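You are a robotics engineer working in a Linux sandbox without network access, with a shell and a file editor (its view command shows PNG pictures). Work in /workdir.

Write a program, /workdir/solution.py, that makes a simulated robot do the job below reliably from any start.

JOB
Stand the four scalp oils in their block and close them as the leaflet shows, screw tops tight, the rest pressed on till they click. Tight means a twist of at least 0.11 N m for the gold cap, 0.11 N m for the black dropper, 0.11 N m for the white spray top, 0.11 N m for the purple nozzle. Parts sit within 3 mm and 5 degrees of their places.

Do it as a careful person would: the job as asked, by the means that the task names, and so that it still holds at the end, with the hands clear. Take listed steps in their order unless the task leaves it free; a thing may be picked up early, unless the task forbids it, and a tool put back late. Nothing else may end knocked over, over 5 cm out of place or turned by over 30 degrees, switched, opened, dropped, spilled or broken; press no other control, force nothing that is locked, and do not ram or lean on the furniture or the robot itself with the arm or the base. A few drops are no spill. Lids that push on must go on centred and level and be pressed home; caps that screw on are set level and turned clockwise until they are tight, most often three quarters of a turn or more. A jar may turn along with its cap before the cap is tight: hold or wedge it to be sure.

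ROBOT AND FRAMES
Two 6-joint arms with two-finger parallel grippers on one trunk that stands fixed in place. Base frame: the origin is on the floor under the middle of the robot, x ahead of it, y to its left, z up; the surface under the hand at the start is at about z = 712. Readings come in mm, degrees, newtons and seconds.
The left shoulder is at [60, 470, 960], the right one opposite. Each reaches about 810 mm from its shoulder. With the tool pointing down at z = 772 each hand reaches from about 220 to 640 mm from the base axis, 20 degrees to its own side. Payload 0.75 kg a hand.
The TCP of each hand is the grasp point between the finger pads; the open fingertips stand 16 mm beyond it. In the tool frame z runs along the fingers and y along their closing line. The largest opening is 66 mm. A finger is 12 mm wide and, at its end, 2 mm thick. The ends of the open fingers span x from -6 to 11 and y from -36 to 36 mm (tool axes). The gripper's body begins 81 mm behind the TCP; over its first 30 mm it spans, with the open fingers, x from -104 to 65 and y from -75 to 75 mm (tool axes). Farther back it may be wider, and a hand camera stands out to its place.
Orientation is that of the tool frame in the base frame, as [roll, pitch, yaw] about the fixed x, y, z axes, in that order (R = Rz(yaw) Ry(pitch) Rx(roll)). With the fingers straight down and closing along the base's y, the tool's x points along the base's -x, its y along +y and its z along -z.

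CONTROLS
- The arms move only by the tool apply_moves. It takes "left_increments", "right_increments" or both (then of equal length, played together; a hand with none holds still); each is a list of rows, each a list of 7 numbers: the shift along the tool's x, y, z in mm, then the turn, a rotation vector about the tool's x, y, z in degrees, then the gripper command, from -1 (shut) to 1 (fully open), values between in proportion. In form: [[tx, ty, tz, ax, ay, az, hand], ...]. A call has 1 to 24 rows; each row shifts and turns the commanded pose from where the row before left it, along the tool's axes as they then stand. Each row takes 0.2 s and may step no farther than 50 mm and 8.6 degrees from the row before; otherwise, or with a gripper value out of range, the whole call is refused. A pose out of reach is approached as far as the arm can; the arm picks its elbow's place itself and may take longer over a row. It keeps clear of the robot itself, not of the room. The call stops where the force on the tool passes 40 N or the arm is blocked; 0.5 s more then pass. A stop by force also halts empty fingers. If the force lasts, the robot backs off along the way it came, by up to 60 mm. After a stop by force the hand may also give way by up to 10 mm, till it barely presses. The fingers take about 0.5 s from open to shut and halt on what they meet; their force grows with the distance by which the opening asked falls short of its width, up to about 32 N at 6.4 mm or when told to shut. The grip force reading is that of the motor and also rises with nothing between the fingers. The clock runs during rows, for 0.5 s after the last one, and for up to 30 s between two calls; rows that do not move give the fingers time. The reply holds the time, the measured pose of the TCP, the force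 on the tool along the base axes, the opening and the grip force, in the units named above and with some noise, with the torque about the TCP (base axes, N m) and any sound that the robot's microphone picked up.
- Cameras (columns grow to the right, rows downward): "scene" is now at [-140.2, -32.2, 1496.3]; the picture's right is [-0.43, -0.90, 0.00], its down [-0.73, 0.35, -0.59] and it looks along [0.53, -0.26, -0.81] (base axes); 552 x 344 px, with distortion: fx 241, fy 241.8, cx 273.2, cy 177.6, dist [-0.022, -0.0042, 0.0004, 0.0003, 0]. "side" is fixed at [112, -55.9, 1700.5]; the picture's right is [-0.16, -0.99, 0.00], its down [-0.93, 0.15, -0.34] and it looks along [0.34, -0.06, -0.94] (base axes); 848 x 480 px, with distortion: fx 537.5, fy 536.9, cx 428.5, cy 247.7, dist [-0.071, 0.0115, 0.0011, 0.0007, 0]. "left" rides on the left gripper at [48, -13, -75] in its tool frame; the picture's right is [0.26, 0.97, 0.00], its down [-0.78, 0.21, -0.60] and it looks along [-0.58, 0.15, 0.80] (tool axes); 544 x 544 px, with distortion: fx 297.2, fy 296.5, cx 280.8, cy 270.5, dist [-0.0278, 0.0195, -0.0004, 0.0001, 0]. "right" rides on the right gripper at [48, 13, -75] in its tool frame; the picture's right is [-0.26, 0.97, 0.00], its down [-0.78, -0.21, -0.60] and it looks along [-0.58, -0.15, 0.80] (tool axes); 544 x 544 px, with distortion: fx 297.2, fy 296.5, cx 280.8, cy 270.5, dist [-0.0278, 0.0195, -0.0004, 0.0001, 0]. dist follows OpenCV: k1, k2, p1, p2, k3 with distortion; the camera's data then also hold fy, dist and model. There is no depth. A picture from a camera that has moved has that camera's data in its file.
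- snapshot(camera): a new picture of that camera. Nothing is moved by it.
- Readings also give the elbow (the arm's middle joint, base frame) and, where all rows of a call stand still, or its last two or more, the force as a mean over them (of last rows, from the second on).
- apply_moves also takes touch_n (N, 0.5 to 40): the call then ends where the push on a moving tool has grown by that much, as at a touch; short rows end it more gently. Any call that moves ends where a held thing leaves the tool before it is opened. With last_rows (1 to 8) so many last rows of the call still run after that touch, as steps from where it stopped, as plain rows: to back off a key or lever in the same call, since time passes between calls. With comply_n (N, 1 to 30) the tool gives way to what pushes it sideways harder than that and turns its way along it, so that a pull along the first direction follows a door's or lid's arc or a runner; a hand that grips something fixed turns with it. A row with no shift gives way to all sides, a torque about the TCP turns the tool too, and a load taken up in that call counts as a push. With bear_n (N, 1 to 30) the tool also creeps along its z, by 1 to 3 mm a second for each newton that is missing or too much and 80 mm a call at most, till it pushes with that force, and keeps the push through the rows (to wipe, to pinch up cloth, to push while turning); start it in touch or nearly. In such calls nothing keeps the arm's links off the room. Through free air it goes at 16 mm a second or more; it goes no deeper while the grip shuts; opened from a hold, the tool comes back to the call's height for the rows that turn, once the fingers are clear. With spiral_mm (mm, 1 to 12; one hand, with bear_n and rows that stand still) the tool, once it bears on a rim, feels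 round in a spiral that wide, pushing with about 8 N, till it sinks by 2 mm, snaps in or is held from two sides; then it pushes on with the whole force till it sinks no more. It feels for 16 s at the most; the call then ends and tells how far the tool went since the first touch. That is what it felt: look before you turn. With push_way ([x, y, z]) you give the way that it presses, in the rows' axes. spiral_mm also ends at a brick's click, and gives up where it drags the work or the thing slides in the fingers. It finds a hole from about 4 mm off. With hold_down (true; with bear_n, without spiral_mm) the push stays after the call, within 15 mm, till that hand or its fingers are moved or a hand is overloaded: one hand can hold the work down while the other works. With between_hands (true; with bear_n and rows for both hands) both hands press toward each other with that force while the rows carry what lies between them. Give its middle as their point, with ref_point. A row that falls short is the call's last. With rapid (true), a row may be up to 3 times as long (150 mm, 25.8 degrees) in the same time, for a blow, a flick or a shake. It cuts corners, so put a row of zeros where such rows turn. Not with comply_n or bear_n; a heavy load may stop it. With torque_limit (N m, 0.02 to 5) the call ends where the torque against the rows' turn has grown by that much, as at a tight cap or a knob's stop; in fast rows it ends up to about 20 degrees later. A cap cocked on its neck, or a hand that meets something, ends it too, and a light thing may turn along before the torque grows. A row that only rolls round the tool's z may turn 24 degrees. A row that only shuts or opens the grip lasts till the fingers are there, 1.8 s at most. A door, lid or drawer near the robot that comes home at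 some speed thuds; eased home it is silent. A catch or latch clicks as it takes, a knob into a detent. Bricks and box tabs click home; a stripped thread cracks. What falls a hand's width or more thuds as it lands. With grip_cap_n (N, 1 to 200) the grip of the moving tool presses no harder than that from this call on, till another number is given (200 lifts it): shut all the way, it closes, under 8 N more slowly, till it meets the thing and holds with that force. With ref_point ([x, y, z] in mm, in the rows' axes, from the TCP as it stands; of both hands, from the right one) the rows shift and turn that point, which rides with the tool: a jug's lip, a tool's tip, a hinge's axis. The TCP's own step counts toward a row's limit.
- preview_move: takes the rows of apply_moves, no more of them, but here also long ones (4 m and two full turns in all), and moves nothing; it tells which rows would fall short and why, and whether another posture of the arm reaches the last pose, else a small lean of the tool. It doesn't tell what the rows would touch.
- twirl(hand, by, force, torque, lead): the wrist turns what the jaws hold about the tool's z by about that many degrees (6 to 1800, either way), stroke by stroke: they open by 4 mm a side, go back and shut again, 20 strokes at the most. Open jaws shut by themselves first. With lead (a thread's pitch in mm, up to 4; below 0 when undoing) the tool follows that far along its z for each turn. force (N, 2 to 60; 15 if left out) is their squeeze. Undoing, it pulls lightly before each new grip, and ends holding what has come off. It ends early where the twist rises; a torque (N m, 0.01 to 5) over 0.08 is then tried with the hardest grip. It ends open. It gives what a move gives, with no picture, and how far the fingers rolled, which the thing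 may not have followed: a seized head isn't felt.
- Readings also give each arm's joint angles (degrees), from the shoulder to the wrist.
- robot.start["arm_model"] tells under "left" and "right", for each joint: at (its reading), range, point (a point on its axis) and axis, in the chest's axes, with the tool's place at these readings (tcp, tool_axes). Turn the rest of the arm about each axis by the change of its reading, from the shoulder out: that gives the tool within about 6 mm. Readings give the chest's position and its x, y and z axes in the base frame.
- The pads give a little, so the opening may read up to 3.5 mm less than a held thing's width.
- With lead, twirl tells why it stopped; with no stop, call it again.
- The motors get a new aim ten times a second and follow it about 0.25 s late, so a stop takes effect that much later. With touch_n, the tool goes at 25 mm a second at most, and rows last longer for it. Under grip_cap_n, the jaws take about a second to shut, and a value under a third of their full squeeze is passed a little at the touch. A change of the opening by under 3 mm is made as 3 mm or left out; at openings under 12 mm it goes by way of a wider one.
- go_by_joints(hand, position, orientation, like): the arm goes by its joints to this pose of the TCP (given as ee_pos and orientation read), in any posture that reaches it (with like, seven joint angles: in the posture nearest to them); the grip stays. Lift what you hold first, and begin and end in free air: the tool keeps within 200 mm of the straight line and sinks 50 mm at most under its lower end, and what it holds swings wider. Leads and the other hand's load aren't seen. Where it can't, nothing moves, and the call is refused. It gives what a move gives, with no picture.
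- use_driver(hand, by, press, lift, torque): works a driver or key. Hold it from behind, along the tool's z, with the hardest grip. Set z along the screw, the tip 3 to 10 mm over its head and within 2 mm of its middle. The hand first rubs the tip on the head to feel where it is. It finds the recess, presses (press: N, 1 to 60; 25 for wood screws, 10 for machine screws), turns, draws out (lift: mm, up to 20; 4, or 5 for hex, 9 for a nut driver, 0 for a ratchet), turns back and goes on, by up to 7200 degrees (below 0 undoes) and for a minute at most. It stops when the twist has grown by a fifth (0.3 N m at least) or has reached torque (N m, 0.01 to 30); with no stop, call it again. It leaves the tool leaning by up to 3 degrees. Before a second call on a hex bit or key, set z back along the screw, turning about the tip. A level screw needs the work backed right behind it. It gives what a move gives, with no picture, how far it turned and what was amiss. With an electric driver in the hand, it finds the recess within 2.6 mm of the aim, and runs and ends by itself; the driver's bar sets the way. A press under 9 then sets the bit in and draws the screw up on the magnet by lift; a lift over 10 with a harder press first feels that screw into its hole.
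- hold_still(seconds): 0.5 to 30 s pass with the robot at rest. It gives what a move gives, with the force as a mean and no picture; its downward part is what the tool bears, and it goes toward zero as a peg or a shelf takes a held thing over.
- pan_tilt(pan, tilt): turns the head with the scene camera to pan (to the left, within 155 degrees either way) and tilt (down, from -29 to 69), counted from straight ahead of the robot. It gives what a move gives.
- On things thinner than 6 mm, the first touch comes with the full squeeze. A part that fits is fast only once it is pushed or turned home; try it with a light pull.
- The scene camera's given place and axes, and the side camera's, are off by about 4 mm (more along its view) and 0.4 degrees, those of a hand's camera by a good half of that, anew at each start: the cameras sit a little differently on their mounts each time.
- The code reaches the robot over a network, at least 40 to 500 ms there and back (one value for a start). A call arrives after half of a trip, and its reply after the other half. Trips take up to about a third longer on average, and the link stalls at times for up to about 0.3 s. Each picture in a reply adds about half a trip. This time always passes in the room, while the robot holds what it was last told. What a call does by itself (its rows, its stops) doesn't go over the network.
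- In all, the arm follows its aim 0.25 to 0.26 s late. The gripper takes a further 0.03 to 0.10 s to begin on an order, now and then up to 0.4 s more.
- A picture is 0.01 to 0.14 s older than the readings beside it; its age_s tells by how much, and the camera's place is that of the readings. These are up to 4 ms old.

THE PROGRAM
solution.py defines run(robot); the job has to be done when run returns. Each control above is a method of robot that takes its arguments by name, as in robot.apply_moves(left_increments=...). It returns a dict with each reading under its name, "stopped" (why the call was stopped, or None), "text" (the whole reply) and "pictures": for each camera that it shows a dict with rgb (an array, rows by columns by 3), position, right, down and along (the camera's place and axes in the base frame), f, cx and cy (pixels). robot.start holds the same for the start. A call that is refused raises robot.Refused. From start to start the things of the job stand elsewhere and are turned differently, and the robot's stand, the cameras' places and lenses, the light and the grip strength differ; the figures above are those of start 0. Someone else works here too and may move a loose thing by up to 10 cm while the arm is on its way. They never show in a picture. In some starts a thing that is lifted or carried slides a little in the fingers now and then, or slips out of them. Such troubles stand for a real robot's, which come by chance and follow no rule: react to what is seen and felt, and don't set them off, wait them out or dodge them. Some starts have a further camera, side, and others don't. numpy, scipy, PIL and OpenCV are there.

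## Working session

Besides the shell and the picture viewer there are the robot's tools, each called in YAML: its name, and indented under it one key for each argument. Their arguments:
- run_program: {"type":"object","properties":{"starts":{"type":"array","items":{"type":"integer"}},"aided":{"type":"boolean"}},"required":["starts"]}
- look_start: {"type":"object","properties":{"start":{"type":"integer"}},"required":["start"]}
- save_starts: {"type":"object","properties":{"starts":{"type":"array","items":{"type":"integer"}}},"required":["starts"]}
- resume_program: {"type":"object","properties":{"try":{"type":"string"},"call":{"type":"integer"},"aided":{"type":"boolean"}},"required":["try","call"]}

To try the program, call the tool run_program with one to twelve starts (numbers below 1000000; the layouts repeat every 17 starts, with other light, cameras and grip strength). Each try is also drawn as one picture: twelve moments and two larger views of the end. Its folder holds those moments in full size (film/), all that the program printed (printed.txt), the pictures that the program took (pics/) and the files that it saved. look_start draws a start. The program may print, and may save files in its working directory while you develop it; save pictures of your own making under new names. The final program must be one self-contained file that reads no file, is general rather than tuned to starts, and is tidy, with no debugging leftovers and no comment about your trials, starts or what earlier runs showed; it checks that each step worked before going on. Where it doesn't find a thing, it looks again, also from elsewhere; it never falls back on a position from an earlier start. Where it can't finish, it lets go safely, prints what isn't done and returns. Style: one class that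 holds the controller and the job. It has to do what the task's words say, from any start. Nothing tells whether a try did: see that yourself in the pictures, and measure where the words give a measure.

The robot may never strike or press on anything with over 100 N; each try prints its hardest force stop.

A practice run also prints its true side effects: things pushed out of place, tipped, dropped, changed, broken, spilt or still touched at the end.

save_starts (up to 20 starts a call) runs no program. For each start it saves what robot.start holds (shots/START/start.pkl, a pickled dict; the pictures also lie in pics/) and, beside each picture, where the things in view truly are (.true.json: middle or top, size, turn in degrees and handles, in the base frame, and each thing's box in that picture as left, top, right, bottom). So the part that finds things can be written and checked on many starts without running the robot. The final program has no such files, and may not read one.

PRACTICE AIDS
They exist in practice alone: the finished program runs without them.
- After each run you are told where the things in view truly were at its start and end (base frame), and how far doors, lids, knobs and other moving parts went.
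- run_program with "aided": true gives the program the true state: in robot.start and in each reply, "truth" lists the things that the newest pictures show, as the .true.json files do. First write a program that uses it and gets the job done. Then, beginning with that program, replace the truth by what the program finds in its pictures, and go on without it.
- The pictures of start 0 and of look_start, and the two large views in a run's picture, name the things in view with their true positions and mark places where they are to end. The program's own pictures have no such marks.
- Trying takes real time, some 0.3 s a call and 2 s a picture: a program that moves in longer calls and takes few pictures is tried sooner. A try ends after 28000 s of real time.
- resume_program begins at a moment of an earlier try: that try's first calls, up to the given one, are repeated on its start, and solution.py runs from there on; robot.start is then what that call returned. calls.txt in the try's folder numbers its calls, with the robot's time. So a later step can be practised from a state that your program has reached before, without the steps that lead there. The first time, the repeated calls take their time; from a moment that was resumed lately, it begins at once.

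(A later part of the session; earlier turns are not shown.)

run_program:
  starts: [17,18,19,20,21,22,23,24,25]
  aided: true

```text
start 17: the program ran to its end; ended at 196 s after 93 calls; force stops 0; side effects: none; picture: runs/011_start17/film.png
truly, at the start (base frame, mm): brown square bottle middle [453.0, -65.0, 752.0], turned 140.0 degrees; blue square bottle middle [659.0, 83.0, 752.0], turned -73.0 degrees; green square bottle middle [455.0, 94.0, 760.0], turned 139.0 degrees; pink square bottle middle [654.0, -18.0, 762.0], turned -118.0 degrees; roller ball plug middle [556.0, -213.0, 795.0], turned 1.0 degrees; gold cap middle [357.0, -182.0, 724.0], turned -89.0 degrees; black dropper middle [557.0, -268.0, 787.0], turned 1.0 degrees; white spray top middle [558.0, -323.0, 776.0], turned 1.0 degrees; clear spray cover middle [388.0, 4.0, 724.0], turned -151.0 degrees; purple nozzle middle [617.0, -442.0, 723.0], turned 8.0 degrees; red tip cap middle [459.0, -173.0, 719.0], turned 151.0 degrees; dropper stand middle [557.0, -268.0, 752.0], turned -89.0 degrees; marble bottle block middle [546.0, -10.0, 729.0], turned -90.0 degrees; brass leg middle [396.0, -500.0, 765.0], turned 0.0 degrees; brass leg middle [396.0, -550.0, 765.0], turned 0.0 degrees; brass leg middle [396.0, -600.0, 765.0], turned 0.0 degrees
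truly, at the end (base frame, mm): brown square bottle middle [453.0, -65.0, 752.0], turned 140.0 degrees; blue square bottle middle [659.0, 83.0, 752.0], turned -73.0 degrees; green square bottle middle [455.0, 94.0, 760.0], turned 139.0 degrees; pink square bottle middle [654.0, -18.0, 762.0], turned -118.0 degrees; roller ball plug middle [556.0, -213.0, 795.0], turned 1.0 degrees; gold cap middle [357.0, -182.0, 724.0], turned -89.0 degrees; black dropper middle [557.0, -268.0, 787.0], turned 1.0 degrees; white spray top middle [558.0, -323.0, 776.0], turned 1.0 degrees; clear spray cover middle [388.0, 4.0, 724.0], turned -151.0 degrees; purple nozzle middle [617.0, -442.0, 723.0], turned 8.0 degrees; red tip cap middle [459.0, -173.0, 719.0], turned 151.0 degrees; marble bottle block middle [546.0, -10.0, 729.0], turned -90.0 degrees; brass leg middle [396.0, -500.0, 765.0], turned 0.0 degrees; brass leg middle [396.0, -550.0, 765.0], turned 0.0 degrees; brass leg middle [396.0, -600.0, 765.0], turned 0.0 degrees; brass leg middle [396.0, -650.0, 765.0], turned 0.0 degrees
[('l', 0.3), ('l', 0.8), ('l', 0.8), ('l', 1.2), ('r', 1.0), ('r', 1.1), ('r', 0.6), ('r', 0.9)]

start 18: the program ran to its end; ended at 160 s after 93 calls; force stops 0; side effects: none; picture: runs/011_start18/film.png
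truly, at the start (base frame, mm): brown square bottle middle [572.0, 323.0, 752.0], turned -37.0 degrees; blue square bottle middle [330.0, 140.0, 752.0], turned -135.0 degrees; green square bottle middle [414.0, 160.0, 760.0], turned -90.0 degrees; pink square bottle middle [590.0, 66.0, 762.0], turned 123.0 degrees; roller ball plug middle [549.0, -108.0, 795.0], turned -5.0 degrees; gold cap middle [511.0, 268.0, 724.0], turned -167.0 degrees; black dropper middle [544.0, -163.0, 787.0], turned -5.0 degrees; white spray top middle [539.0, -218.0, 776.0], turned -5.0 degrees; clear spray cover middle [342.0, -193.0, 724.0], turned 50.0 degrees; purple nozzle middle [405.0, 42.0, 723.0], turned -129.0 degrees; red tip cap middle [322.0, -2.0, 719.0], turned 30.0 degrees; brass leg middle [346.0, -550.0, 765.0], turned 0.0 degrees; copper spoon middle [346.0, -692.0, 720.0], turned 90.0 degrees; red candle cup middle [346.0, -835.0, 727.0], turned 0.0 degrees; marble bottle block middle [496.0, 90.0, 729.0], turned -90.0 degrees; brass leg middle [346.0, -500.0, 765.0], turned 0.0 degrees
truly, at the end (base frame, mm): brown square bottle middle [572.0, 323.0, 752.0], turned -37.0 degrees; blue square bottle middle [330.0, 140.0, 752.0], turned -135.0 degrees; green square bottle middle [414.0, 160.0, 760.0], turned -90.0 degrees; pink square bottle middle [590.0, 66.0, 762.0], turned 123.0 degrees; roller ball plug middle [549.0, -108.0, 795.0], turned -5.0 degrees; gold cap middle [511.0, 268.0, 724.0], turned -167.0 degrees; black dropper middle [544.0, -163.0, 787.0], turned -5.0 degrees; white spray top middle [539.0, -218.0, 776.0], turned -5.0 degrees; clear spray cover middle [342.0, -193.0, 724.0], turned 50.0 degrees; purple nozzle middle [405.0, 42.0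, 723.0], turned -129.0 degrees; red tip cap middle [322.0, -2.0, 719.0], turned 30.0 degrees; marble bottle block middle [496.0, 90.0, 729.0], turned -90.0 degrees; brass leg middle [346.0, -500.0, 765.0], turned 0.0 degrees; brass leg middle [346.0, -450.0, 765.0], turned 0.0 degrees; brass leg middle [346.0, -550.0, 765.0], turned 0.0 degrees; brass leg middle [346.0, -400.0, 765.0], turned 0.0 degrees
[('l', 0.3), ('l', 0.8), ('l', 0.6), ('l', 0.8), ('r', 0.5), ('r', 1.0), ('r', 1.0), ('r', 0.5)]

start 19: the program ran to its end; ended at 158 s after 93 calls; force stops 0; side effects: none; picture: runs/011_start19/film.png
truly, at the start (base frame, mm): brown square bottle middle [293.0, 278.0, 752.0], turned -164.0 degrees; blue square bottle middle [466.0, 391.0, 752.0], turned 19.0 degrees; green square bottle middle [328.0, 177.0, 760.0], turned -72.0 degrees; pink square bottle middle [302.0, 425.0, 762.0], turned -97.0 degrees; roller ball plug middle [468.0, -46.0, 795.0], turned -5.0 degrees; gold cap middle [352.0, -111.0, 724.0], turned -134.0 degrees; black dropper middle [464.0, -101.0, 787.0], turned -5.0 degrees; white spray top middle [460.0, -156.0, 776.0], turned -5.0 degrees; clear spray cover middle [534.0, 161.0, 724.0], turned 120.0 degrees; purple nozzle middle [354.0, -240.0, 723.0], turned -60.0 degrees; red tip cap middle [536.0, -198.0, 719.0], turned 172.0 degrees; dropper stand middle [464.0, -101.0, 752.0], turned -95.0 degrees; brass leg middle [296.0, -350.0, 765.0], turned 0.0 degrees; marble bottle block middle [446.0, 140.0, 729.0], turned -90.0 degrees; brass leg middle [296.0, -400.0, 765.0], turned 0.0 degrees; brass leg middle [296.0, -450.0, 765.0], turned 0.0 degrees
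truly, at the end (base frame, mm): brown square bottle middle [293.0, 278.0, 752.0], turned -164.0 degrees; blue square bottle middle [466.0, 391.0, 752.0], turned 19.0 degrees; green square bottle middle [328.0, 177.0, 760.0], turned -72.0 degrees; pink square bottle middle [302.0, 425.0, 762.0], turned -97.0 degrees; roller ball plug middle [468.0, -46.0, 795.0], turned -5.0 degrees; gold cap middle [352.0, -111.0, 724.0], turned -134.0 degrees; black dropper middle [464.0, -101.0, 787.0], turned -5.0 degrees; white spray top middle [460.0, -156.0, 776.0], turned -5.0 degrees; clear spray cover middle [534.0, 161.0, 724.0], turned 120.0 degrees; purple nozzle middle [354.0, -240.0, 723.0], turned -60.0 degrees; red tip cap middle [536.0, -198.0, 719.0], turned 172.0 degrees; dropper stand middle [464.0, -101.0, 752.0], turned -95.0 degrees; marble bottle block middle [446.0, 140.0, 729.0], turned -90.0 degrees; brass leg middle [296.0, -500.0, 765.0], turned 0.0 degrees; brass leg middle [296.0, -450.0, 765.0], turned 0.0 degrees; brass leg middle [296.0, -400.0, 765.0], turned 0.0 degrees
[('l', 0.4), ('l', 0.7), ('l', 0.6), ('l', 0.7), ('r', 0.4), ('l', 1.0), ('r', 0.8), ('r', 0.6)]

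start 20: the program ran to its end; ended at 159 s after 95 calls; force stops 0; side effects: none; picture: runs/011_start20/film.png
truly, at the start (base frame, mm): brown square bottle middle [563.0, 222.0, 752.0], turned -43.0 degrees; blue square bottle middle [358.0, 483.0, 752.0], turned 70.0 degrees; green square bottle middle [311.0, 235.0, 760.0], turned -37.0 degrees; pink square bottle middle [335.0, 407.0, 762.0], turned 57.0 degrees; roller ball plug middle [529.0, -10.0, 795.0], turned 15.0 degrees; gold cap middle [446.0, -105.0, 724.0], turned -11.0 degrees; black dropper middle [543.0, -63.0, 787.0], turned 15.0 degrees; white spray top middle [557.0, -116.0, 776.0], turned 15.0 degrees; clear spray cover middle [356.0, -214.0, 724.0], turned -121.0 degrees; purple nozzle middle [546.0, 125.0, 723.0], turned 32.0 degrees; red tip cap middle [434.0, -40.0, 719.0], turned -10.0 degrees; marble bottle block middle [446.0, 190.0, 729.0], turned -90.0 degrees; brass leg middle [296.0, -300.0, 765.0], turned 0.0 degrees; dropper stand middle [543.0, -63.0, 752.0], turned -75.0 degrees; brass leg middle [296.0, -350.0, 765.0], turned 0.0 degrees; brass leg middle [296.0, -400.0, 765.0], turned 0.0 degrees
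truly, at the end (base frame, mm): brown square bottle middle [563.0, 222.0, 752.0], turned -43.0 degrees; blue square bottle middle [358.0, 483.0, 752.0], turned 70.0 degrees; green square bottle middle [311.0, 235.0, 760.0], turned -37.0 degrees; pink square bottle middle [335.0, 407.0, 762.0], turned 57.0 degrees; roller ball plug middle [529.0, -10.0, 795.0], turned 15.0 degrees; gold cap middle [446.0, -105.0, 724.0], turned -11.0 degrees; black dropper middle [543.0, -63.0, 787.0], turned 15.0 degrees; white spray top middle [557.0, -116.0, 776.0], turned 15.0 degrees; clear spray cover middle [356.0, -214.0, 724.0], turned -121.0 degrees; purple nozzle middle [546.0, 125.0, 723.0], turned 32.0 degrees; red tip cap middle [434.0, -40.0, 719.0], turned -10.0 degrees; marble bottle block middle [446.0, 190.0, 729.0], turned -90.0 degrees; dropper stand middle [543.0, -63.0, 752.0], turned -75.0 degrees; brass leg middle [296.0, -450.0, 765.0], turned 0.0 degrees; brass leg middle [296.0, -400.0, 765.0], turned 0.0 degrees; brass leg middle [296.0, -350.0, 765.0], turned 0.0 degrees
[('l', 0.4), ('l', 0.6), ('l', 0.5), ('l', 0.7), ('l', 0.6), ('l', 0.9), ('r', 0.4), ('r', 0.5)]

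start 21: the program ran to its end; ended at 169 s after 93 calls; force stops 0; side effects: none; picture: runs/011_start21/film.png
truly, at the start (base frame, mm): brown square bottle middle [414.0, 138.0, 752.0], turned -163.0 degrees; blue square bottle middle [639.0, 422.0, 752.0], turned 145.0 degrees; green square bottle middle [339.0, 86.0, 760.0], turned -47.0 degrees; pink square bottle middle [300.0, 237.0, 762.0], turned 2.0 degrees; roller ball plug middle [545.0, -131.0, 795.0], turned 1.0 degrees; gold cap middle [426.0, 202.0, 724.0], turned -141.0 degrees; black dropper middle [546.0, -186.0, 787.0], turned 1.0 degrees; white spray top middle [546.0, -241.0, 776.0], turned 1.0 degrees; clear spray cover middle [405.0, 4.0, 724.0], turned 165.0 degrees; purple nozzle middle [393.0, -248.0, 723.0], turned 114.0 degrees; red tip cap middle [299.0, 10.0, 719.0], turned 80.0 degrees; marble bottle block middle [496.0, 90.0, 729.0], turned -90.0 degrees; copper spoon middle [346.0, -692.0, 720.0], turned 90.0 degrees; brass leg middle [346.0, -550.0, 765.0], turned 0.0 degrees; red candle cup middle [346.0, -835.0, 727.0], turned 0.0 degrees; brass leg middle [346.0, -500.0, 765.0], turned 0.0 degrees
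truly, at the end (base frame, mm): brown square bottle middle [414.0, 138.0, 752.0], turned -163.0 degrees; blue square bottle middle [639.0, 422.0, 752.0], turned 145.0 degrees; green square bottle middle [339.0, 86.0, 760.0], turned -47.0 degrees; pink square bottle middle [300.0, 237.0, 762.0], turned 2.0 degrees; roller ball plug middle [545.0, -131.0, 795.0], turned 1.0 degrees; gold cap middle [426.0, 202.0, 724.0], turned -141.0 degrees; black dropper middle [546.0, -186.0, 787.0], turned 1.0 degrees; white spray top middle [546.0, -241.0, 776.0], turned 1.0 degrees; clear spray cover middle [405.0, 4.0, 724.0], turned 165.0 degrees; purple nozzle middle [393.0, -248.0, 723.0], turned 114.0 degrees; red tip cap middle [299.0, 10.0, 719.0], turned 80.0 degrees; marble bottle block middle [496.0, 90.0, 729.0], turned -90.0 degrees; brass leg middle [346.0, -500.0, 765.0], turned 0.0 degrees; brass leg middle [346.0, -450.0, 765.0], turned 0.0 degrees; brass leg middle [346.0, -550.0, 765.0], turned 0.0 degrees; brass leg middle [346.0, -400.0, 765.0], turned 0.0 degrees
[('l', 0.3), ('l', 0.8), ('l', 0.6), ('l', 0.8), ('r', 0.4), ('r', 1.8), ('r', 0.9), ('r', 0.3)]

start 22: the program ran to its end; ended at 200 s after 94 calls; force stops 0; side effects: none; picture: runs/011_start22/film.png
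truly, at the start (base frame, mm): brown square bottle middle [444.0, 304.0, 752.0], turned 31.0 degrees; blue square bottle middle [570.0, 216.0, 752.0], turned 146.0 degrees; green square bottle middle [618.0, 338.0, 760.0], turned -14.0 degrees; pink square bottle middle [317.0, 157.0, 762.0], turned -107.0 degrees; roller ball plug middle [409.0, -142.0, 795.0], turned 13.0 degrees; gold cap middle [590.0, 107.0, 724.0], turned -65.0 degrees; black dropper middle [422.0, -196.0, 787.0], turned 13.0 degrees; white spray top middle [435.0, -249.0, 776.0], turned 13.0 degrees; clear spray cover middle [313.0, 62.0, 724.0], turned 140.0 degrees; purple nozzle middle [290.0, -161.0, 723.0], turned -65.0 degrees; red tip cap middle [530.0, -261.0, 719.0], turned 71.0 degrees; dropper stand middle [422.0, -196.0, 752.0], turned -77.0 degrees; marble bottle block middle [446.0, 90.0, 729.0], turned -90.0 degrees; brass leg middle [296.0, -400.0, 765.0], turned 0.0 degrees; brass leg middle [296.0, -450.0, 765.0], turned 0.0 degrees
truly, at the end (base frame, mm): brown square bottle middle [444.0, 304.0, 752.0], turned 31.0 degrees; blue square bottle middle [570.0, 216.0, 752.0], turned 146.0 degrees; green square bottle middle [618.0, 338.0, 760.0], turned -14.0 degrees; pink square bottle middle [317.0, 157.0, 762.0], turned -107.0 degrees; roller ball plug middle [409.0, -142.0, 795.0], turned 13.0 degrees; gold cap middle [590.0, 107.0, 724.0], turned -65.0 degrees; black dropper middle [422.0, -196.0, 787.0], turned 13.0 degrees; white spray top middle [435.0, -249.0, 776.0], turned 13.0 degrees; clear spray cover middle [313.0, 62.0, 724.0], turned 140.0 degrees; purple nozzle middle [290.0, -161.0, 723.0], turned -65.0 degrees; red tip cap middle [530.0, -261.0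, 719.0], turned 71.0 degrees; marble bottle block middle [446.0, 90.0, 729.0], turned -90.0 degrees; brass leg middle [296.0, -500.0, 765.0], turned 0.0 degrees; brass leg middle [296.0, -450.0, 765.0], turned 0.0 degrees; brass leg middle [296.0, -550.0, 765.0], turned 0.0 degrees; brass leg middle [296.0, -400.0, 765.0], turned 0.0 degrees
[('l', 0.3), ('l', 0.7), ('l', 0.6), ('l', 0.7), ('r', 0.6), ('r', 0.9), ('r', 0.6), ('r', 0.6)]

start 23: the program ran to its end; ended at 165 s after 95 calls; force stops 0; side effects: none; picture: runs/011_start23/film.png
truly, at the start (base frame, mm): brown square bottle middle [322.0, 32.0, 752.0], turned -76.0 degrees; blue square bottle middle [537.0, 281.0, 752.0], turned -164.0 degrees; green square bottle middle [363.0, 275.0, 760.0], turned -98.0 degrees; pink square bottle middle [350.0, 193.0, 762.0], turned -15.0 degrees; roller ball plug middle [504.0, -145.0, 795.0], turned -10.0 degrees; gold cap middle [367.0, -58.0, 724.0], turned -25.0 degrees; black dropper middle [494.0, -199.0, 787.0], turned -10.0 degrees; white spray top middle [484.0, -253.0, 776.0], turned -10.0 degrees; clear spray cover middle [405.0, -311.0, 724.0], turned -111.0 degrees; purple nozzle middle [631.0, -88.0, 723.0], turned -116.0 degrees; red tip cap middle [384.0, 106.0, 719.0], turned -109.0 degrees; dropper stand middle [494.0, -199.0, 752.0], turned -100.0 degrees; brass leg middle [346.0, -450.0, 765.0], turned 0.0 degrees; marble bottle block middle [496.0, 40.0, 729.0], turned -90.0 degrees; brass leg middle [346.0, -500.0, 765.0], turned 0.0 degrees; brass leg middle [346.0, -550.0, 765.0], turned 0.0 degrees
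truly, at the end (base frame, mm): brown square bottle middle [322.0, 32.0, 752.0], turned -76.0 degrees; blue square bottle middle [537.0, 281.0, 752.0], turned -164.0 degrees; green square bottle middle [363.0, 275.0, 760.0], turned -98.0 degrees; pink square bottle middle [350.0, 193.0, 762.0], turned -15.0 degrees; roller ball plug middle [504.0, -145.0, 795.0], turned -10.0 degrees; gold cap middle [367.0, -58.0, 724.0], turned -25.0 degrees; black dropper middle [494.0, -199.0, 787.0], turned -10.0 degrees; white spray top middle [484.0, -253.0, 776.0], turned -10.0 degrees; clear spray cover middle [405.0, -311.0, 724.0], turned -111.0 degrees; purple nozzle middle [631.0, -88.0, 723.0], turned -116.0 degrees; red tip cap middle [384.0, 106.0, 719.0], turned -109.0 degrees; marble bottle block middle [496.0, 40.0, 729.0], turned -90.0 degrees; brass leg middle [346.0, -500.0, 765.0], turned 0.0 degrees; brass leg middle [346.0, -450.0, 765.0], turned 0.0 degrees; brass leg middle [346.0, -550.0, 765.0], turned 0.0 degrees; brass leg middle [346.0, -600.0, 765.0], turned 0.0 degrees
[('l', 0.3), ('l', 0.8), ('l', 0.7), ('l', 0.8), ('r', 0.6), ('r', 0.4), ('r', 0.9), ('r', 0.3)]

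start 24: the program ran to its end; ended at 196 s after 95 calls; force stops 0; side effects: none; picture: runs/011_start24/film.png
truly, at the start (base frame, mm): brown square bottle middle [369.0, 146.0, 752.0], turned -36.0 degrees; blue square bottle middle [418.0, 417.0, 752.0], turned -104.0 degrees; green square bottle middle [606.0, 77.0, 760.0], turned 32.0 degrees; pink square bottle middle [365.0, 303.0, 762.0], turned -36.0 degrees; roller ball plug middle [416.0, -48.0, 795.0], turned -7.0 degrees; gold cap middle [541.0, 48.0, 724.0], turned 103.0 degrees; black dropper middle [410.0, -103.0, 787.0], turned -7.0 degrees; white spray top middle [403.0, -158.0, 776.0], turned -7.0 degrees; clear spray cover middle [504.0, -33.0, 724.0], turned -7.0 degrees; purple nozzle middle [247.0, -28.0, 723.0], turned 153.0 degrees; red tip cap middle [275.0, -124.0, 719.0], turned -71.0 degrees; marble bottle block middle [446.0, 140.0, 729.0], turned -90.0 degrees; dropper stand middle [410.0, -103.0, 752.0], turned -97.0 degrees; brass leg middle [296.0, -350.0, 765.0], turned 0.0 degrees; brass leg middle [296.0, -400.0, 765.0], turned 0.0 degrees; leaflet middle [762.0, 136.0, 845.0], turned -87.0 degrees
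truly, at the end (base frame, mm): brown square bottle middle [369.0, 146.0, 752.0], turned -36.0 degrees; blue square bottle middle [418.0, 417.0, 752.0], turned -104.0 degrees; green square bottle middle [606.0, 77.0, 760.0], turned 32.0 degrees; pink square bottle middle [365.0, 303.0, 762.0], turned -36.0 degrees; roller ball plug middle [416.0, -48.0, 795.0], turned -7.0 degrees; gold cap middle [541.0, 48.0, 724.0], turned 103.0 degrees; black dropper middle [410.0, -103.0, 787.0], turned -7.0 degrees; white spray top middle [403.0, -158.0, 776.0], turned -7.0 degrees; clear spray cover middle [504.0, -33.0, 724.0], turned -7.0 degrees; purple nozzle middle [247.0, -28.0, 723.0], turned 153.0 degrees; red tip cap middle [275.0, -124.0, 719.0], turned -71.0 degrees; dropper stand middle [410.0, -103.0, 752.0], turned -97.0 degrees; marble bottle block middle [446.0, 140.0, 729.0], turned -90.0 degrees; brass leg middle [296.0, -500.0, 765.0], turned 0.0 degrees; brass leg middle [296.0, -450.0, 765.0], turned 0.0 degrees; brass leg middle [296.0, -400.0, 765.0], turned 0.0 degrees
[('l', 0.4), ('l', 0.7), ('l', 0.6), ('l', 0.7), ('r', 0.5), ('l', 1.0), ('r', 0.9), ('r', 0.5)]

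start 25: the program ran to its end; ended at 176 s after 96 calls; force stops 0; side effects: none; picture: runs/011_start25/film.png
truly, at the start (base frame, mm): brown square bottle middle [412.0, 317.0, 752.0], turned -52.0 degrees; blue square bottle middle [355.0, 238.0, 752.0], turned -47.0 degrees; green square bottle middle [593.0, 131.0, 760.0], turned 26.0 degrees; pink square bottle middle [527.0, 303.0, 762.0], turned 35.0 degrees; roller ball plug middle [504.0, -107.0, 795.0], turned 2.0 degrees; gold cap middle [388.0, -327.0, 724.0], turned 17.0 degrees; black dropper middle [506.0, -162.0, 787.0], turned 2.0 degrees; white spray top middle [508.0, -217.0, 776.0], turned 2.0 degrees; clear spray cover middle [402.0, -243.0, 724.0], turned -43.0 degrees; purple nozzle middle [378.0, -129.0, 723.0], turned 67.0 degrees; red tip cap middle [340.0, -31.0, 719.0], turned 80.0 degrees; marble bottle block middle [446.0, 90.0, 729.0], turned -90.0 degrees; dropper stand middle [506.0, -162.0, 752.0], turned -88.0 degrees; brass leg middle [296.0, -400.0, 765.0], turned 0.0 degrees; brass leg middle [296.0, -450.0, 765.0], turned 0.0 degrees; brass leg middle [296.0, -500.0, 765.0], turned 0.0 degrees
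truly, at the end (base frame, mm): brown square bottle middle [412.0, 317.0, 752.0], turned -52.0 degrees; blue square bottle middle [355.0, 238.0, 752.0], turned -47.0 degrees; green square bottle middle [593.0, 131.0, 760.0], turned 26.0 degrees; pink square bottle middle [527.0, 303.0, 762.0], turned 35.0 degrees; roller ball plug middle [504.0, -107.0, 795.0], turned 2.0 degrees; gold cap middle [388.0, -327.0, 724.0], turned 17.0 degrees; black dropper middle [506.0, -162.0, 787.0], turned 2.0 degrees; white spray top middle [508.0, -217.0, 776.0], turned 2.0 degrees; clear spray cover middle [402.0, -243.0, 724.0], turned -43.0 degrees; purple nozzle middle [378.0, -129.0, 723.0], turned 67.0 degrees; red tip cap middle [340.0, -31.0, 719.0], turned 80.0 degrees; marble bottle block middle [446.0, 90.0, 729.0], turned -90.0 degrees; dropper stand middle [506.0, -162.0, 752.0], turned -88.0 degrees; brass leg middle [296.0, -500.0, 765.0], turned 0.0 degrees; brass leg middle [296.0, -450.0, 765.0], turned 0.0 degrees; brass leg middle [296.0, -550.0, 765.0], turned 0.0 degrees
[('l', 0.3), ('l', 0.7), ('l', 0.6), ('l', 0.7), ('l', 0.7), ('l', 1.1), ('r', 0.9), ('r', 0.9)]
```

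run_program:
  starts: [26,27,28,29,30,31,32,33]
  aided: true

```text
start 26: the program ran to its end; ended at 193 s after 95 calls; force stops 0; side effects: none; picture: runs/012_start26/film.png
truly, at the start (base frame, mm): brown square bottle middle [339.0, 178.0, 752.0], turned -4.0 degrees; blue square bottle middle [401.0, 491.0, 752.0], turned 129.0 degrees; green square bottle middle [241.0, 181.0, 760.0], turned 70.0 degrees; pink square bottle middle [339.0, 261.0, 762.0], turned 8.0 degrees; roller ball plug middle [509.0, -11.0, 795.0], turned -7.0 degrees; gold cap middle [552.0, 197.0, 724.0], turned -137.0 degrees; black dropper middle [502.0, -65.0, 787.0], turned -7.0 degrees; white spray top middle [495.0, -120.0, 776.0], turned -7.0 degrees; clear spray cover middle [522.0, 87.0, 724.0], turned -99.0 degrees; purple nozzle middle [235.0, 108.0, 723.0], turned -79.0 degrees; red tip cap middle [595.0, -178.0, 719.0], turned 17.0 degrees; brass leg middle [296.0, -300.0, 765.0], turned 0.0 degrees; marble bottle block middle [446.0, 190.0, 729.0], turned -90.0 degrees; dropper stand middle [502.0, -65.0, 752.0], turned -97.0 degrees; brass leg middle [296.0, -350.0, 765.0], turned 0.0 degrees; brass leg middle [296.0, -400.0, 765.0], turned 0.0 degrees
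truly, at the end (base frame, mm): brown square bottle middle [339.0, 178.0, 752.0], turned -4.0 degrees; blue square bottle middle [401.0, 491.0, 752.0], turned 129.0 degrees; green square bottle middle [241.0, 181.0, 760.0], turned 70.0 degrees; pink square bottle middle [339.0, 261.0, 762.0], turned 8.0 degrees; roller ball plug middle [509.0, -11.0, 795.0], turned -7.0 degrees; gold cap middle [552.0, 197.0, 724.0], turned -137.0 degrees; black dropper middle [502.0, -65.0, 787.0], turned -7.0 degrees; white spray top middle [495.0, -120.0, 776.0], turned -7.0 degrees; clear spray cover middle [522.0, 87.0, 724.0], turned -99.0 degrees; purple nozzle middle [235.0, 108.0, 723.0], turned -79.0 degrees; red tip cap middle [595.0, -178.0, 719.0], turned 17.0 degrees; dropper stand middle [502.0, -65.0, 752.0], turned -97.0 degrees; marble bottle block middle [446.0, 190.0, 729.0], turned -90.0 degrees; brass leg middle [296.0, -450.0, 765.0], turned 0.0 degrees; brass leg middle [296.0, -400.0, 765.0], turned 0.0 degrees; brass leg middle [296.0, -350.0, 765.0], turned 0.0 degrees
[('l', 0.4), ('l', 0.6), ('l', 0.5), ('l', 0.7), ('l', 0.5), ('l', 0.8), ('r', 0.4), ('r', 0.5)]

start 27: the program ran to its end; ended at 173 s after 93 calls; force stops 0; side effects: none; picture: runs/012_start27/film.png
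truly, at the start (base frame, mm): brown square bottle middle [237.0, 14.0, 752.0], turned -114.0 degrees; blue square bottle middle [504.0, 350.0, 752.0], turned -113.0 degrees; green square bottle middle [449.0, 444.0, 760.0], turned 98.0 degrees; pink square bottle middle [306.0, 324.0, 762.0], turned 42.0 degrees; roller ball plug middle [567.0, -119.0, 795.0], turned -19.0 degrees; gold cap middle [531.0, 17.0, 724.0], turned -53.0 degrees; black dropper middle [549.0, -171.0, 787.0], turned -19.0 degrees; white spray top middle [531.0, -223.0, 776.0], turned -19.0 degrees; clear spray cover middle [324.0, -274.0, 724.0], turned -29.0 degrees; purple nozzle middle [257.0, -96.0, 723.0], turned 62.0 degrees; red tip cap middle [359.0, -131.0, 719.0], turned -59.0 degrees; marble bottle block middle [446.0, 90.0, 729.0], turned -90.0 degrees; dropper stand middle [549.0, -171.0, 752.0], turned -109.0 degrees; brass leg middle [296.0, -400.0, 765.0], turned 0.0 degrees; brass leg middle [296.0, -450.0, 765.0], turned 0.0 degrees; brass leg middle [296.0, -500.0, 765.0], turned 0.0 degrees
truly, at the end (base frame, mm): brown square bottle middle [237.0, 14.0, 752.0], turned -114.0 degrees; blue square bottle middle [504.0, 350.0, 752.0], turned -113.0 degrees; green square bottle middle [449.0, 444.0, 760.0], turned 98.0 degrees; pink square bottle middle [306.0, 324.0, 762.0], turned 42.0 degrees; roller ball plug middle [567.0, -119.0, 795.0], turned -19.0 degrees; gold cap middle [531.0, 17.0, 724.0], turned -53.0 degrees; black dropper middle [549.0, -171.0, 787.0], turned -19.0 degrees; white spray top middle [531.0, -223.0, 776.0], turned -19.0 degrees; clear spray cover middle [324.0, -274.0, 724.0], turned -29.0 degrees; purple nozzle middle [257.0, -96.0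, 723.0], turned 62.0 degrees; red tip cap middle [359.0, -131.0, 719.0], turned -59.0 degrees; marble bottle block middle [446.0, 90.0, 729.0], turned -90.0 degrees; brass leg middle [296.0, -500.0, 765.0], turned 0.0 degrees; brass leg middle [296.0, -450.0, 765.0], turned 0.0 degrees; brass leg middle [296.0, -550.0, 765.0], turned 0.0 degrees; brass leg middle [296.0, -400.0, 765.0], turned 0.0 degrees
[('l', 0.3), ('l', 0.7), ('l', 0.6), ('l', 0.7), ('r', 0.5), ('r', 0.7), ('r', 0.7), ('r', 0.5)]

start 28: the program ran to its end; ended at 166 s after 94 calls; force stops 0; side effects: none; picture: runs/012_start28/film.png
truly, at the start (base frame, mm): brown square bottle middle [376.0, 182.0, 752.0], turned -112.0 degrees; blue square bottle middle [571.0, 323.0, 752.0], turned -82.0 degrees; green square bottle middle [311.0, 144.0, 760.0], turned 75.0 degrees; pink square bottle middle [395.0, 283.0, 762.0], turned -167.0 degrees; roller ball plug middle [435.0, -237.0, 795.0], turned -7.0 degrees; gold cap middle [518.0, -305.0, 724.0], turned -103.0 degrees; black dropper middle [429.0, -292.0, 787.0], turned -7.0 degrees; white spray top middle [422.0, -346.0, 776.0], turned -7.0 degrees; clear spray cover middle [523.0, -72.0, 724.0], turned 128.0 degrees; purple nozzle middle [549.0, -139.0, 723.0], turned -18.0 degrees; red tip cap middle [364.0, 56.0, 719.0], turned -67.0 degrees; marble bottle block middle [446.0, -10.0, 729.0], turned -90.0 degrees; dropper stand middle [429.0, -292.0, 752.0], turned -97.0 degrees; leaflet middle [736.0, -1.0, 845.0], turned -77.0 degrees; brass leg middle [296.0, -500.0, 765.0], turned 0.0 degrees
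truly, at the end (base frame, mm): brown square bottle middle [376.0, 182.0, 752.0], turned -112.0 degrees; blue square bottle middle [571.0, 323.0, 752.0], turned -82.0 degrees; green square bottle middle [311.0, 144.0, 760.0], turned 75.0 degrees; pink square bottle middle [395.0, 283.0, 762.0], turned -167.0 degrees; roller ball plug middle [435.0, -237.0, 795.0], turned -7.0 degrees; gold cap middle [518.0, -305.0, 724.0], turned -103.0 degrees; black dropper middle [429.0, -292.0, 787.0], turned -7.0 degrees; white spray top middle [422.0, -346.0, 776.0], turned -7.0 degrees; clear spray cover middle [523.0, -72.0, 724.0], turned 128.0 degrees; purple nozzle middle [549.0, -139.0, 723.0], turned -18.0 degrees; red tip cap middle [364.0, 56.0, 719.0], turned -67.0 degrees; marble bottle block middle [446.0, -10.0, 729.0], turned -90.0 degrees; brass leg middle [296.0, -500.0, 765.0], turned 0.0 degrees; brass leg middle [296.0, -550.0, 765.0], turned 0.0 degrees; brass leg middle [296.0, -600.0, 765.0], turned 0.0 degrees; brass leg middle [296.0, -650.0, 765.0], turned 0.0 degrees
[('l', 0.5), ('l', 0.7), ('l', 0.5), ('l', 0.8), ('r', 0.7), ('r', 0.4), ('r', 0.9), ('r', 0.3)]

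start 29: the program ran to its end; ended at 154 s after 93 calls; force stops 0; side effects: none; picture: runs/012_start29/film.png
truly, at the start (base frame, mm): brown square bottle middle [554.0, 313.0, 752.0], turned -77.0 degrees; blue square bottle middle [322.0, 462.0, 752.0], turned -21.0 degrees; green square bottle middle [535.0, 80.0, 760.0], turned 175.0 degrees; pink square bottle middle [467.0, 453.0, 762.0], turned -84.0 degrees; roller ball plug middle [539.0, -46.0, 795.0], turned 2.0 degrees; gold cap middle [292.0, 90.0, 724.0], turned -101.0 degrees; black dropper middle [541.0, -101.0, 787.0], turned 2.0 degrees; white spray top middle [542.0, -156.0, 776.0], turned 2.0 degrees; clear spray cover middle [246.0, -99.0, 724.0], turned -130.0 degrees; purple nozzle middle [352.0, 53.0, 723.0], turned -123.0 degrees; red tip cap middle [236.0, 74.0, 719.0], turned -134.0 degrees; dropper stand middle [541.0, -101.0, 752.0], turned -88.0 degrees; brass leg middle [296.0, -350.0, 765.0], turned 0.0 degrees; marble bottle block middle [446.0, 140.0, 729.0], turned -90.0 degrees; brass leg middle [296.0, -400.0, 765.0], turned 0.0 degrees; brass leg middle [296.0, -450.0, 765.0], turned 0.0 degrees
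truly, at the end (base frame, mm): brown square bottle middle [554.0, 313.0, 752.0], turned -77.0 degrees; blue square bottle middle [322.0, 462.0, 752.0], turned -21.0 degrees; green square bottle middle [535.0, 80.0, 760.0], turned 175.0 degrees; pink square bottle middle [467.0, 453.0, 762.0], turned -84.0 degrees; roller ball plug middle [539.0, -46.0, 795.0], turned 2.0 degrees; gold cap middle [292.0, 90.0, 724.0], turned -101.0 degrees; black dropper middle [541.0, -101.0, 787.0], turned 2.0 degrees; white spray top middle [542.0, -156.0, 776.0], turned 2.0 degrees; clear spray cover middle [246.0, -99.0, 724.0], turned -130.0 degrees; purple nozzle middle [352.0, 53.0, 723.0], turned -123.0 degrees; red tip cap middle [236.0, 74.0, 719.0], turned -134.0 degrees; marble bottle block middle [446.0, 140.0, 729.0], turned -90.0 degrees; brass leg middle [296.0, -500.0, 765.0], turned 0.0 degrees; brass leg middle [296.0, -450.0, 765.0], turned 0.0 degrees; dropper stand middle [541.0, -101.0, 752.0], turned -88.0 degrees; brass leg middle [296.0, -400.0, 765.0], turned 0.0 degrees
[('l', 0.4), ('l', 0.7), ('l', 0.6), ('l', 0.7), ('r', 0.4), ('l', 1.0), ('r', 0.8), ('r', 0.6)]

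start 30: the program ran to its end; ended at 151 s after 93 calls; force stops 0; side effects: none; picture: runs/012_start30/film.png
truly, at the start (base frame, mm): brown square bottle middle [535.0, 103.0, 752.0], turned -131.0 degrees; blue square bottle middle [301.0, 85.0, 752.0], turned -147.0 degrees; green square bottle middle [461.0, 175.0, 760.0], turned -141.0 degrees; pink square bottle middle [420.0, 277.0, 762.0], turned 115.0 degrees; roller ball plug middle [500.0, -212.0, 795.0], turned 7.0 degrees; gold cap middle [297.0, -183.0, 724.0], turned 161.0 degrees; black dropper middle [507.0, -266.0, 787.0], turned 7.0 degrees; white spray top middle [514.0, -321.0, 776.0], turned 7.0 degrees; clear spray cover middle [360.0, 88.0, 724.0], turned -36.0 degrees; purple nozzle middle [413.0, -270.0, 723.0], turned 164.0 degrees; red tip cap middle [272.0, -44.0, 719.0], turned 25.0 degrees; marble bottle block middle [446.0, -10.0, 729.0], turned -90.0 degrees; dropper stand middle [507.0, -266.0, 752.0], turned -83.0 degrees; leaflet middle [712.0, -85.0, 845.0], turned -83.0 degrees; brass leg middle [296.0, -500.0, 765.0], turned 0.0 degrees
truly, at the end (base frame, mm): brown square bottle middle [535.0, 103.0, 752.0], turned -131.0 degrees; blue square bottle middle [301.0, 85.0, 752.0], turned -147.0 degrees; green square bottle middle [461.0, 175.0, 760.0], turned -141.0 degrees; pink square bottle middle [420.0, 277.0, 762.0], turned 115.0 degrees; roller ball plug middle [500.0, -212.0, 795.0], turned 7.0 degrees; gold cap middle [297.0, -183.0, 724.0], turned 161.0 degrees; black dropper middle [507.0, -266.0, 787.0], turned 7.0 degrees; white spray top middle [514.0, -321.0, 776.0], turned 7.0 degrees; clear spray cover middle [360.0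, 88.0, 724.0], turned -36.0 degrees; purple nozzle middle [413.0, -270.0, 723.0], turned 164.0 degrees; red tip cap middle [272.0, -44.0, 719.0], turned 25.0 degrees; marble bottle block middle [446.0, -10.0, 729.0], turned -90.0 degrees; brass leg middle [296.0, -500.0, 765.0], turned 0.0 degrees; brass leg middle [296.0, -550.0, 765.0], turned 0.0 degrees; brass leg middle [296.0, -600.0, 765.0], turned 0.0 degrees; brass leg middle [296.0, -650.0, 765.0], turned 0.0 degrees
[('l', 0.5), ('l', 0.7), ('l', 0.5), ('l', 0.8), ('r', 0.5), ('r', 0.7), ('r', 0.4), ('r', 0.7)]

start 31: the program ran to its end; ended at 174 s after 95 calls; force stops 0; side effects: none; picture: runs/012_start31/film.png
truly, at the start (base frame, mm): brown square bottle middle [351.0, 214.0, 752.0], turned 101.0 degrees; blue square bottle middle [600.0, 207.0, 752.0], turned -97.0 degrees; green square bottle middle [337.0, 286.0, 760.0], turned -103.0 degrees; pink square bottle middle [374.0, 396.0, 762.0], turned -134.0 degrees; roller ball plug middle [439.0, -114.0, 795.0], turned -17.0 degrees; gold cap middle [319.0, -141.0, 724.0], turned 163.0 degrees; black dropper middle [423.0, -166.0, 787.0], turned -17.0 degrees; white spray top middle [407.0, -219.0, 776.0], turned -17.0 degrees; clear spray cover middle [545.0, 123.0, 724.0], turned 104.0 degrees; purple nozzle middle [338.0, 147.0, 723.0], turned 92.0 degrees; red tip cap middle [362.0, 58.0, 719.0], turned -28.0 degrees; dropper stand middle [423.0, -166.0, 752.0], turned -107.0 degrees; marble bottle block middle [446.0, 140.0, 729.0], turned -90.0 degrees; brass leg middle [296.0, -350.0, 765.0], turned 0.0 degrees; brass leg middle [296.0, -400.0, 765.0], turned 0.0 degrees; brass leg middle [296.0, -450.0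, 765.0], turned 0.0 degrees
truly, at the end (base frame, mm): brown square bottle middle [351.0, 214.0, 752.0], turned 101.0 degrees; blue square bottle middle [600.0, 207.0, 752.0], turned -97.0 degrees; green square bottle middle [337.0, 286.0, 760.0], turned -103.0 degrees; pink square bottle middle [374.0, 396.0, 762.0], turned -134.0 degrees; roller ball plug middle [439.0, -114.0, 795.0], turned -17.0 degrees; gold cap middle [319.0, -141.0, 724.0], turned 163.0 degrees; black dropper middle [423.0, -166.0, 787.0], turned -17.0 degrees; white spray top middle [407.0, -219.0, 776.0], turned -17.0 degrees; clear spray cover middle [545.0, 123.0, 724.0], turned 104.0 degrees; purple nozzle middle [338.0, 147.0, 723.0], turned 92.0 degrees; red tip cap middle [362.0, 58.0, 719.0], turned -28.0 degrees; marble bottle block middle [446.0, 140.0, 729.0], turned -90.0 degrees; dropper stand middle [423.0, -166.0, 752.0], turned -107.0 degrees; brass leg middle [296.0, -500.0, 765.0], turned 0.0 degrees; brass leg middle [296.0, -450.0, 765.0], turned 0.0 degrees; brass leg middle [296.0, -400.0, 765.0], turned 0.0 degrees
[('l', 0.4), ('l', 0.7), ('l', 0.6), ('l', 0.7), ('r', 0.5), ('l', 1.0), ('r', 0.9), ('r', 0.5)]

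start 32: the program ran to its end; ended at 164 s after 94 calls; force stops 0; side effects: none; picture: runs/012_start32/film.png
truly, at the start (base frame, mm): brown square bottle middle [568.0, 176.0, 752.0], turned -40.0 degrees; blue square bottle middle [412.0, 53.0, 752.0], turned -168.0 degrees; green square bottle middle [315.0, 16.0, 760.0], turned 178.0 degrees; pink square bottle middle [366.0, 119.0, 762.0], turned -53.0 degrees; roller ball plug middle [508.0, -261.0, 795.0], turned -4.0 degrees; gold cap middle [656.0, -322.0, 724.0], turned -91.0 degrees; black dropper middle [504.0, -316.0, 787.0], turned -4.0 degrees; white spray top middle [500.0, -370.0, 776.0], turned -4.0 degrees; clear spray cover middle [625.0, -162.0, 724.0], turned 52.0 degrees; purple nozzle middle [292.0, -119.0, 723.0], turned -163.0 degrees; red tip cap middle [646.0, -388.0, 719.0], turned 67.0 degrees; dropper stand middle [504.0, -316.0, 752.0], turned -94.0 degrees; brass leg middle [346.0, -550.0, 765.0], turned 0.0 degrees; marble bottle block middle [496.0, -60.0, 729.0], turned -90.0 degrees; brass leg middle [346.0, -600.0, 765.0], turned 0.0 degrees; brass leg middle [346.0, -650.0, 765.0], turned 0.0 degrees
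truly, at the end (base frame, mm): brown square bottle middle [568.0, 176.0, 752.0], turned -40.0 degrees; blue square bottle middle [412.0, 53.0, 752.0], turned -168.0 degrees; green square bottle middle [315.0, 16.0, 760.0], turned 178.0 degrees; pink square bottle middle [366.0, 119.0, 762.0], turned -53.0 degrees; roller ball plug middle [508.0, -261.0, 795.0], turned -4.0 degrees; gold cap middle [656.0, -322.0, 724.0], turned -91.0 degrees; black dropper middle [504.0, -316.0, 787.0], turned -4.0 degrees; white spray top middle [500.0, -370.0, 776.0], turned -4.0 degrees; clear spray cover middle [625.0, -162.0, 724.0], turned 52.0 degrees; purple nozzle middle [292.0, -119.0, 723.0], turned -163.0 degrees; red tip cap middle [646.0, -388.0, 719.0], turned 67.0 degrees; marble bottle block middle [496.0, -60.0, 729.0], turned -90.0 degrees; brass leg middle [346.0, -550.0, 765.0], turned 0.0 degrees; brass leg middle [346.0, -600.0, 765.0], turned 0.0 degrees; brass leg middle [346.0, -650.0, 765.0], turned 0.0 degrees; leg block middle [346.0, -625.0, 722.0], turned -90.0 degrees
[('l', 0.6), ('l', 0.7), ('l', 0.6), ('l', 1.1), ('r', 0.9), ('r', 0.4), ('r', 0.8), ('r', 0.3)]

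start 33: the program ran to its end; ended at 162 s after 95 calls; force stops 0; side effects: none; picture: runs/012_start33/film.png
truly, at the start (base frame, mm): brown square bottle middle [506.0, 159.0, 752.0], turned -62.0 degrees; blue square bottle middle [521.0, 261.0, 752.0], turned -105.0 degrees; green square bottle middle [595.0, 65.0, 760.0], turned 117.0 degrees; pink square bottle middle [399.0, 86.0, 762.0], turned 144.0 degrees; roller ball plug middle [482.0, -230.0, 795.0], turned 10.0 degrees; gold cap middle [398.0, 4.0, 724.0], turned -78.0 degrees; black dropper middle [491.0, -285.0, 787.0], turned 10.0 degrees; white spray top middle [501.0, -339.0, 776.0], turned 10.0 degrees; clear spray cover middle [357.0, -167.0, 724.0], turned 123.0 degrees; purple nozzle middle [342.0, -64.0, 723.0], turned -30.0 degrees; red tip cap middle [620.0, -310.0, 719.0], turned 24.0 degrees; marble bottle block middle [496.0, -10.0, 729.0], turned -90.0 degrees; dropper stand middle [491.0, -285.0, 752.0], turned -80.0 degrees; brass leg middle [346.0, -500.0, 765.0], turned 0.0 degrees; brass leg middle [346.0, -550.0, 765.0], turned 0.0 degrees; brass leg middle [346.0, -600.0, 765.0], turned 0.0 degrees
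truly, at the end (base frame, mm): brown square bottle middle [506.0, 159.0, 752.0], turned -62.0 degrees; blue square bottle middle [521.0, 261.0, 752.0], turned -105.0 degrees; green square bottle middle [595.0, 65.0, 760.0], turned 117.0 degrees; pink square bottle middle [399.0, 86.0, 762.0], turned 144.0 degrees; roller ball plug middle [482.0, -230.0, 795.0], turned 10.0 degrees; gold cap middle [398.0, 4.0, 724.0], turned -78.0 degrees; black dropper middle [491.0, -285.0, 787.0], turned 10.0 degrees; white spray top middle [501.0, -339.0, 776.0], turned 10.0 degrees; clear spray cover middle [357.0, -167.0, 724.0], turned 123.0 degrees; purple nozzle middle [342.0, -64.0, 723.0], turned -30.0 degrees; red tip cap middle [620.0, -310.0, 719.0], turned 24.0 degrees; marble bottle block middle [496.0, -10.0, 729.0], turned -90.0 degrees; brass leg middle [346.0, -500.0, 765.0], turned 0.0 degrees; brass leg middle [346.0, -550.0, 765.0], turned 0.0 degrees; brass leg middle [346.0, -600.0, 765.0], turned 0.0 degrees; brass leg middle [346.0, -650.0, 765.0], turned 0.0 degrees
[('l', 0.4), ('l', 0.7), ('r', 0.7), ('l', 1.1), ('r', 0.6), ('r', 0.4), ('r', 0.8), ('r', 0.5)]
```

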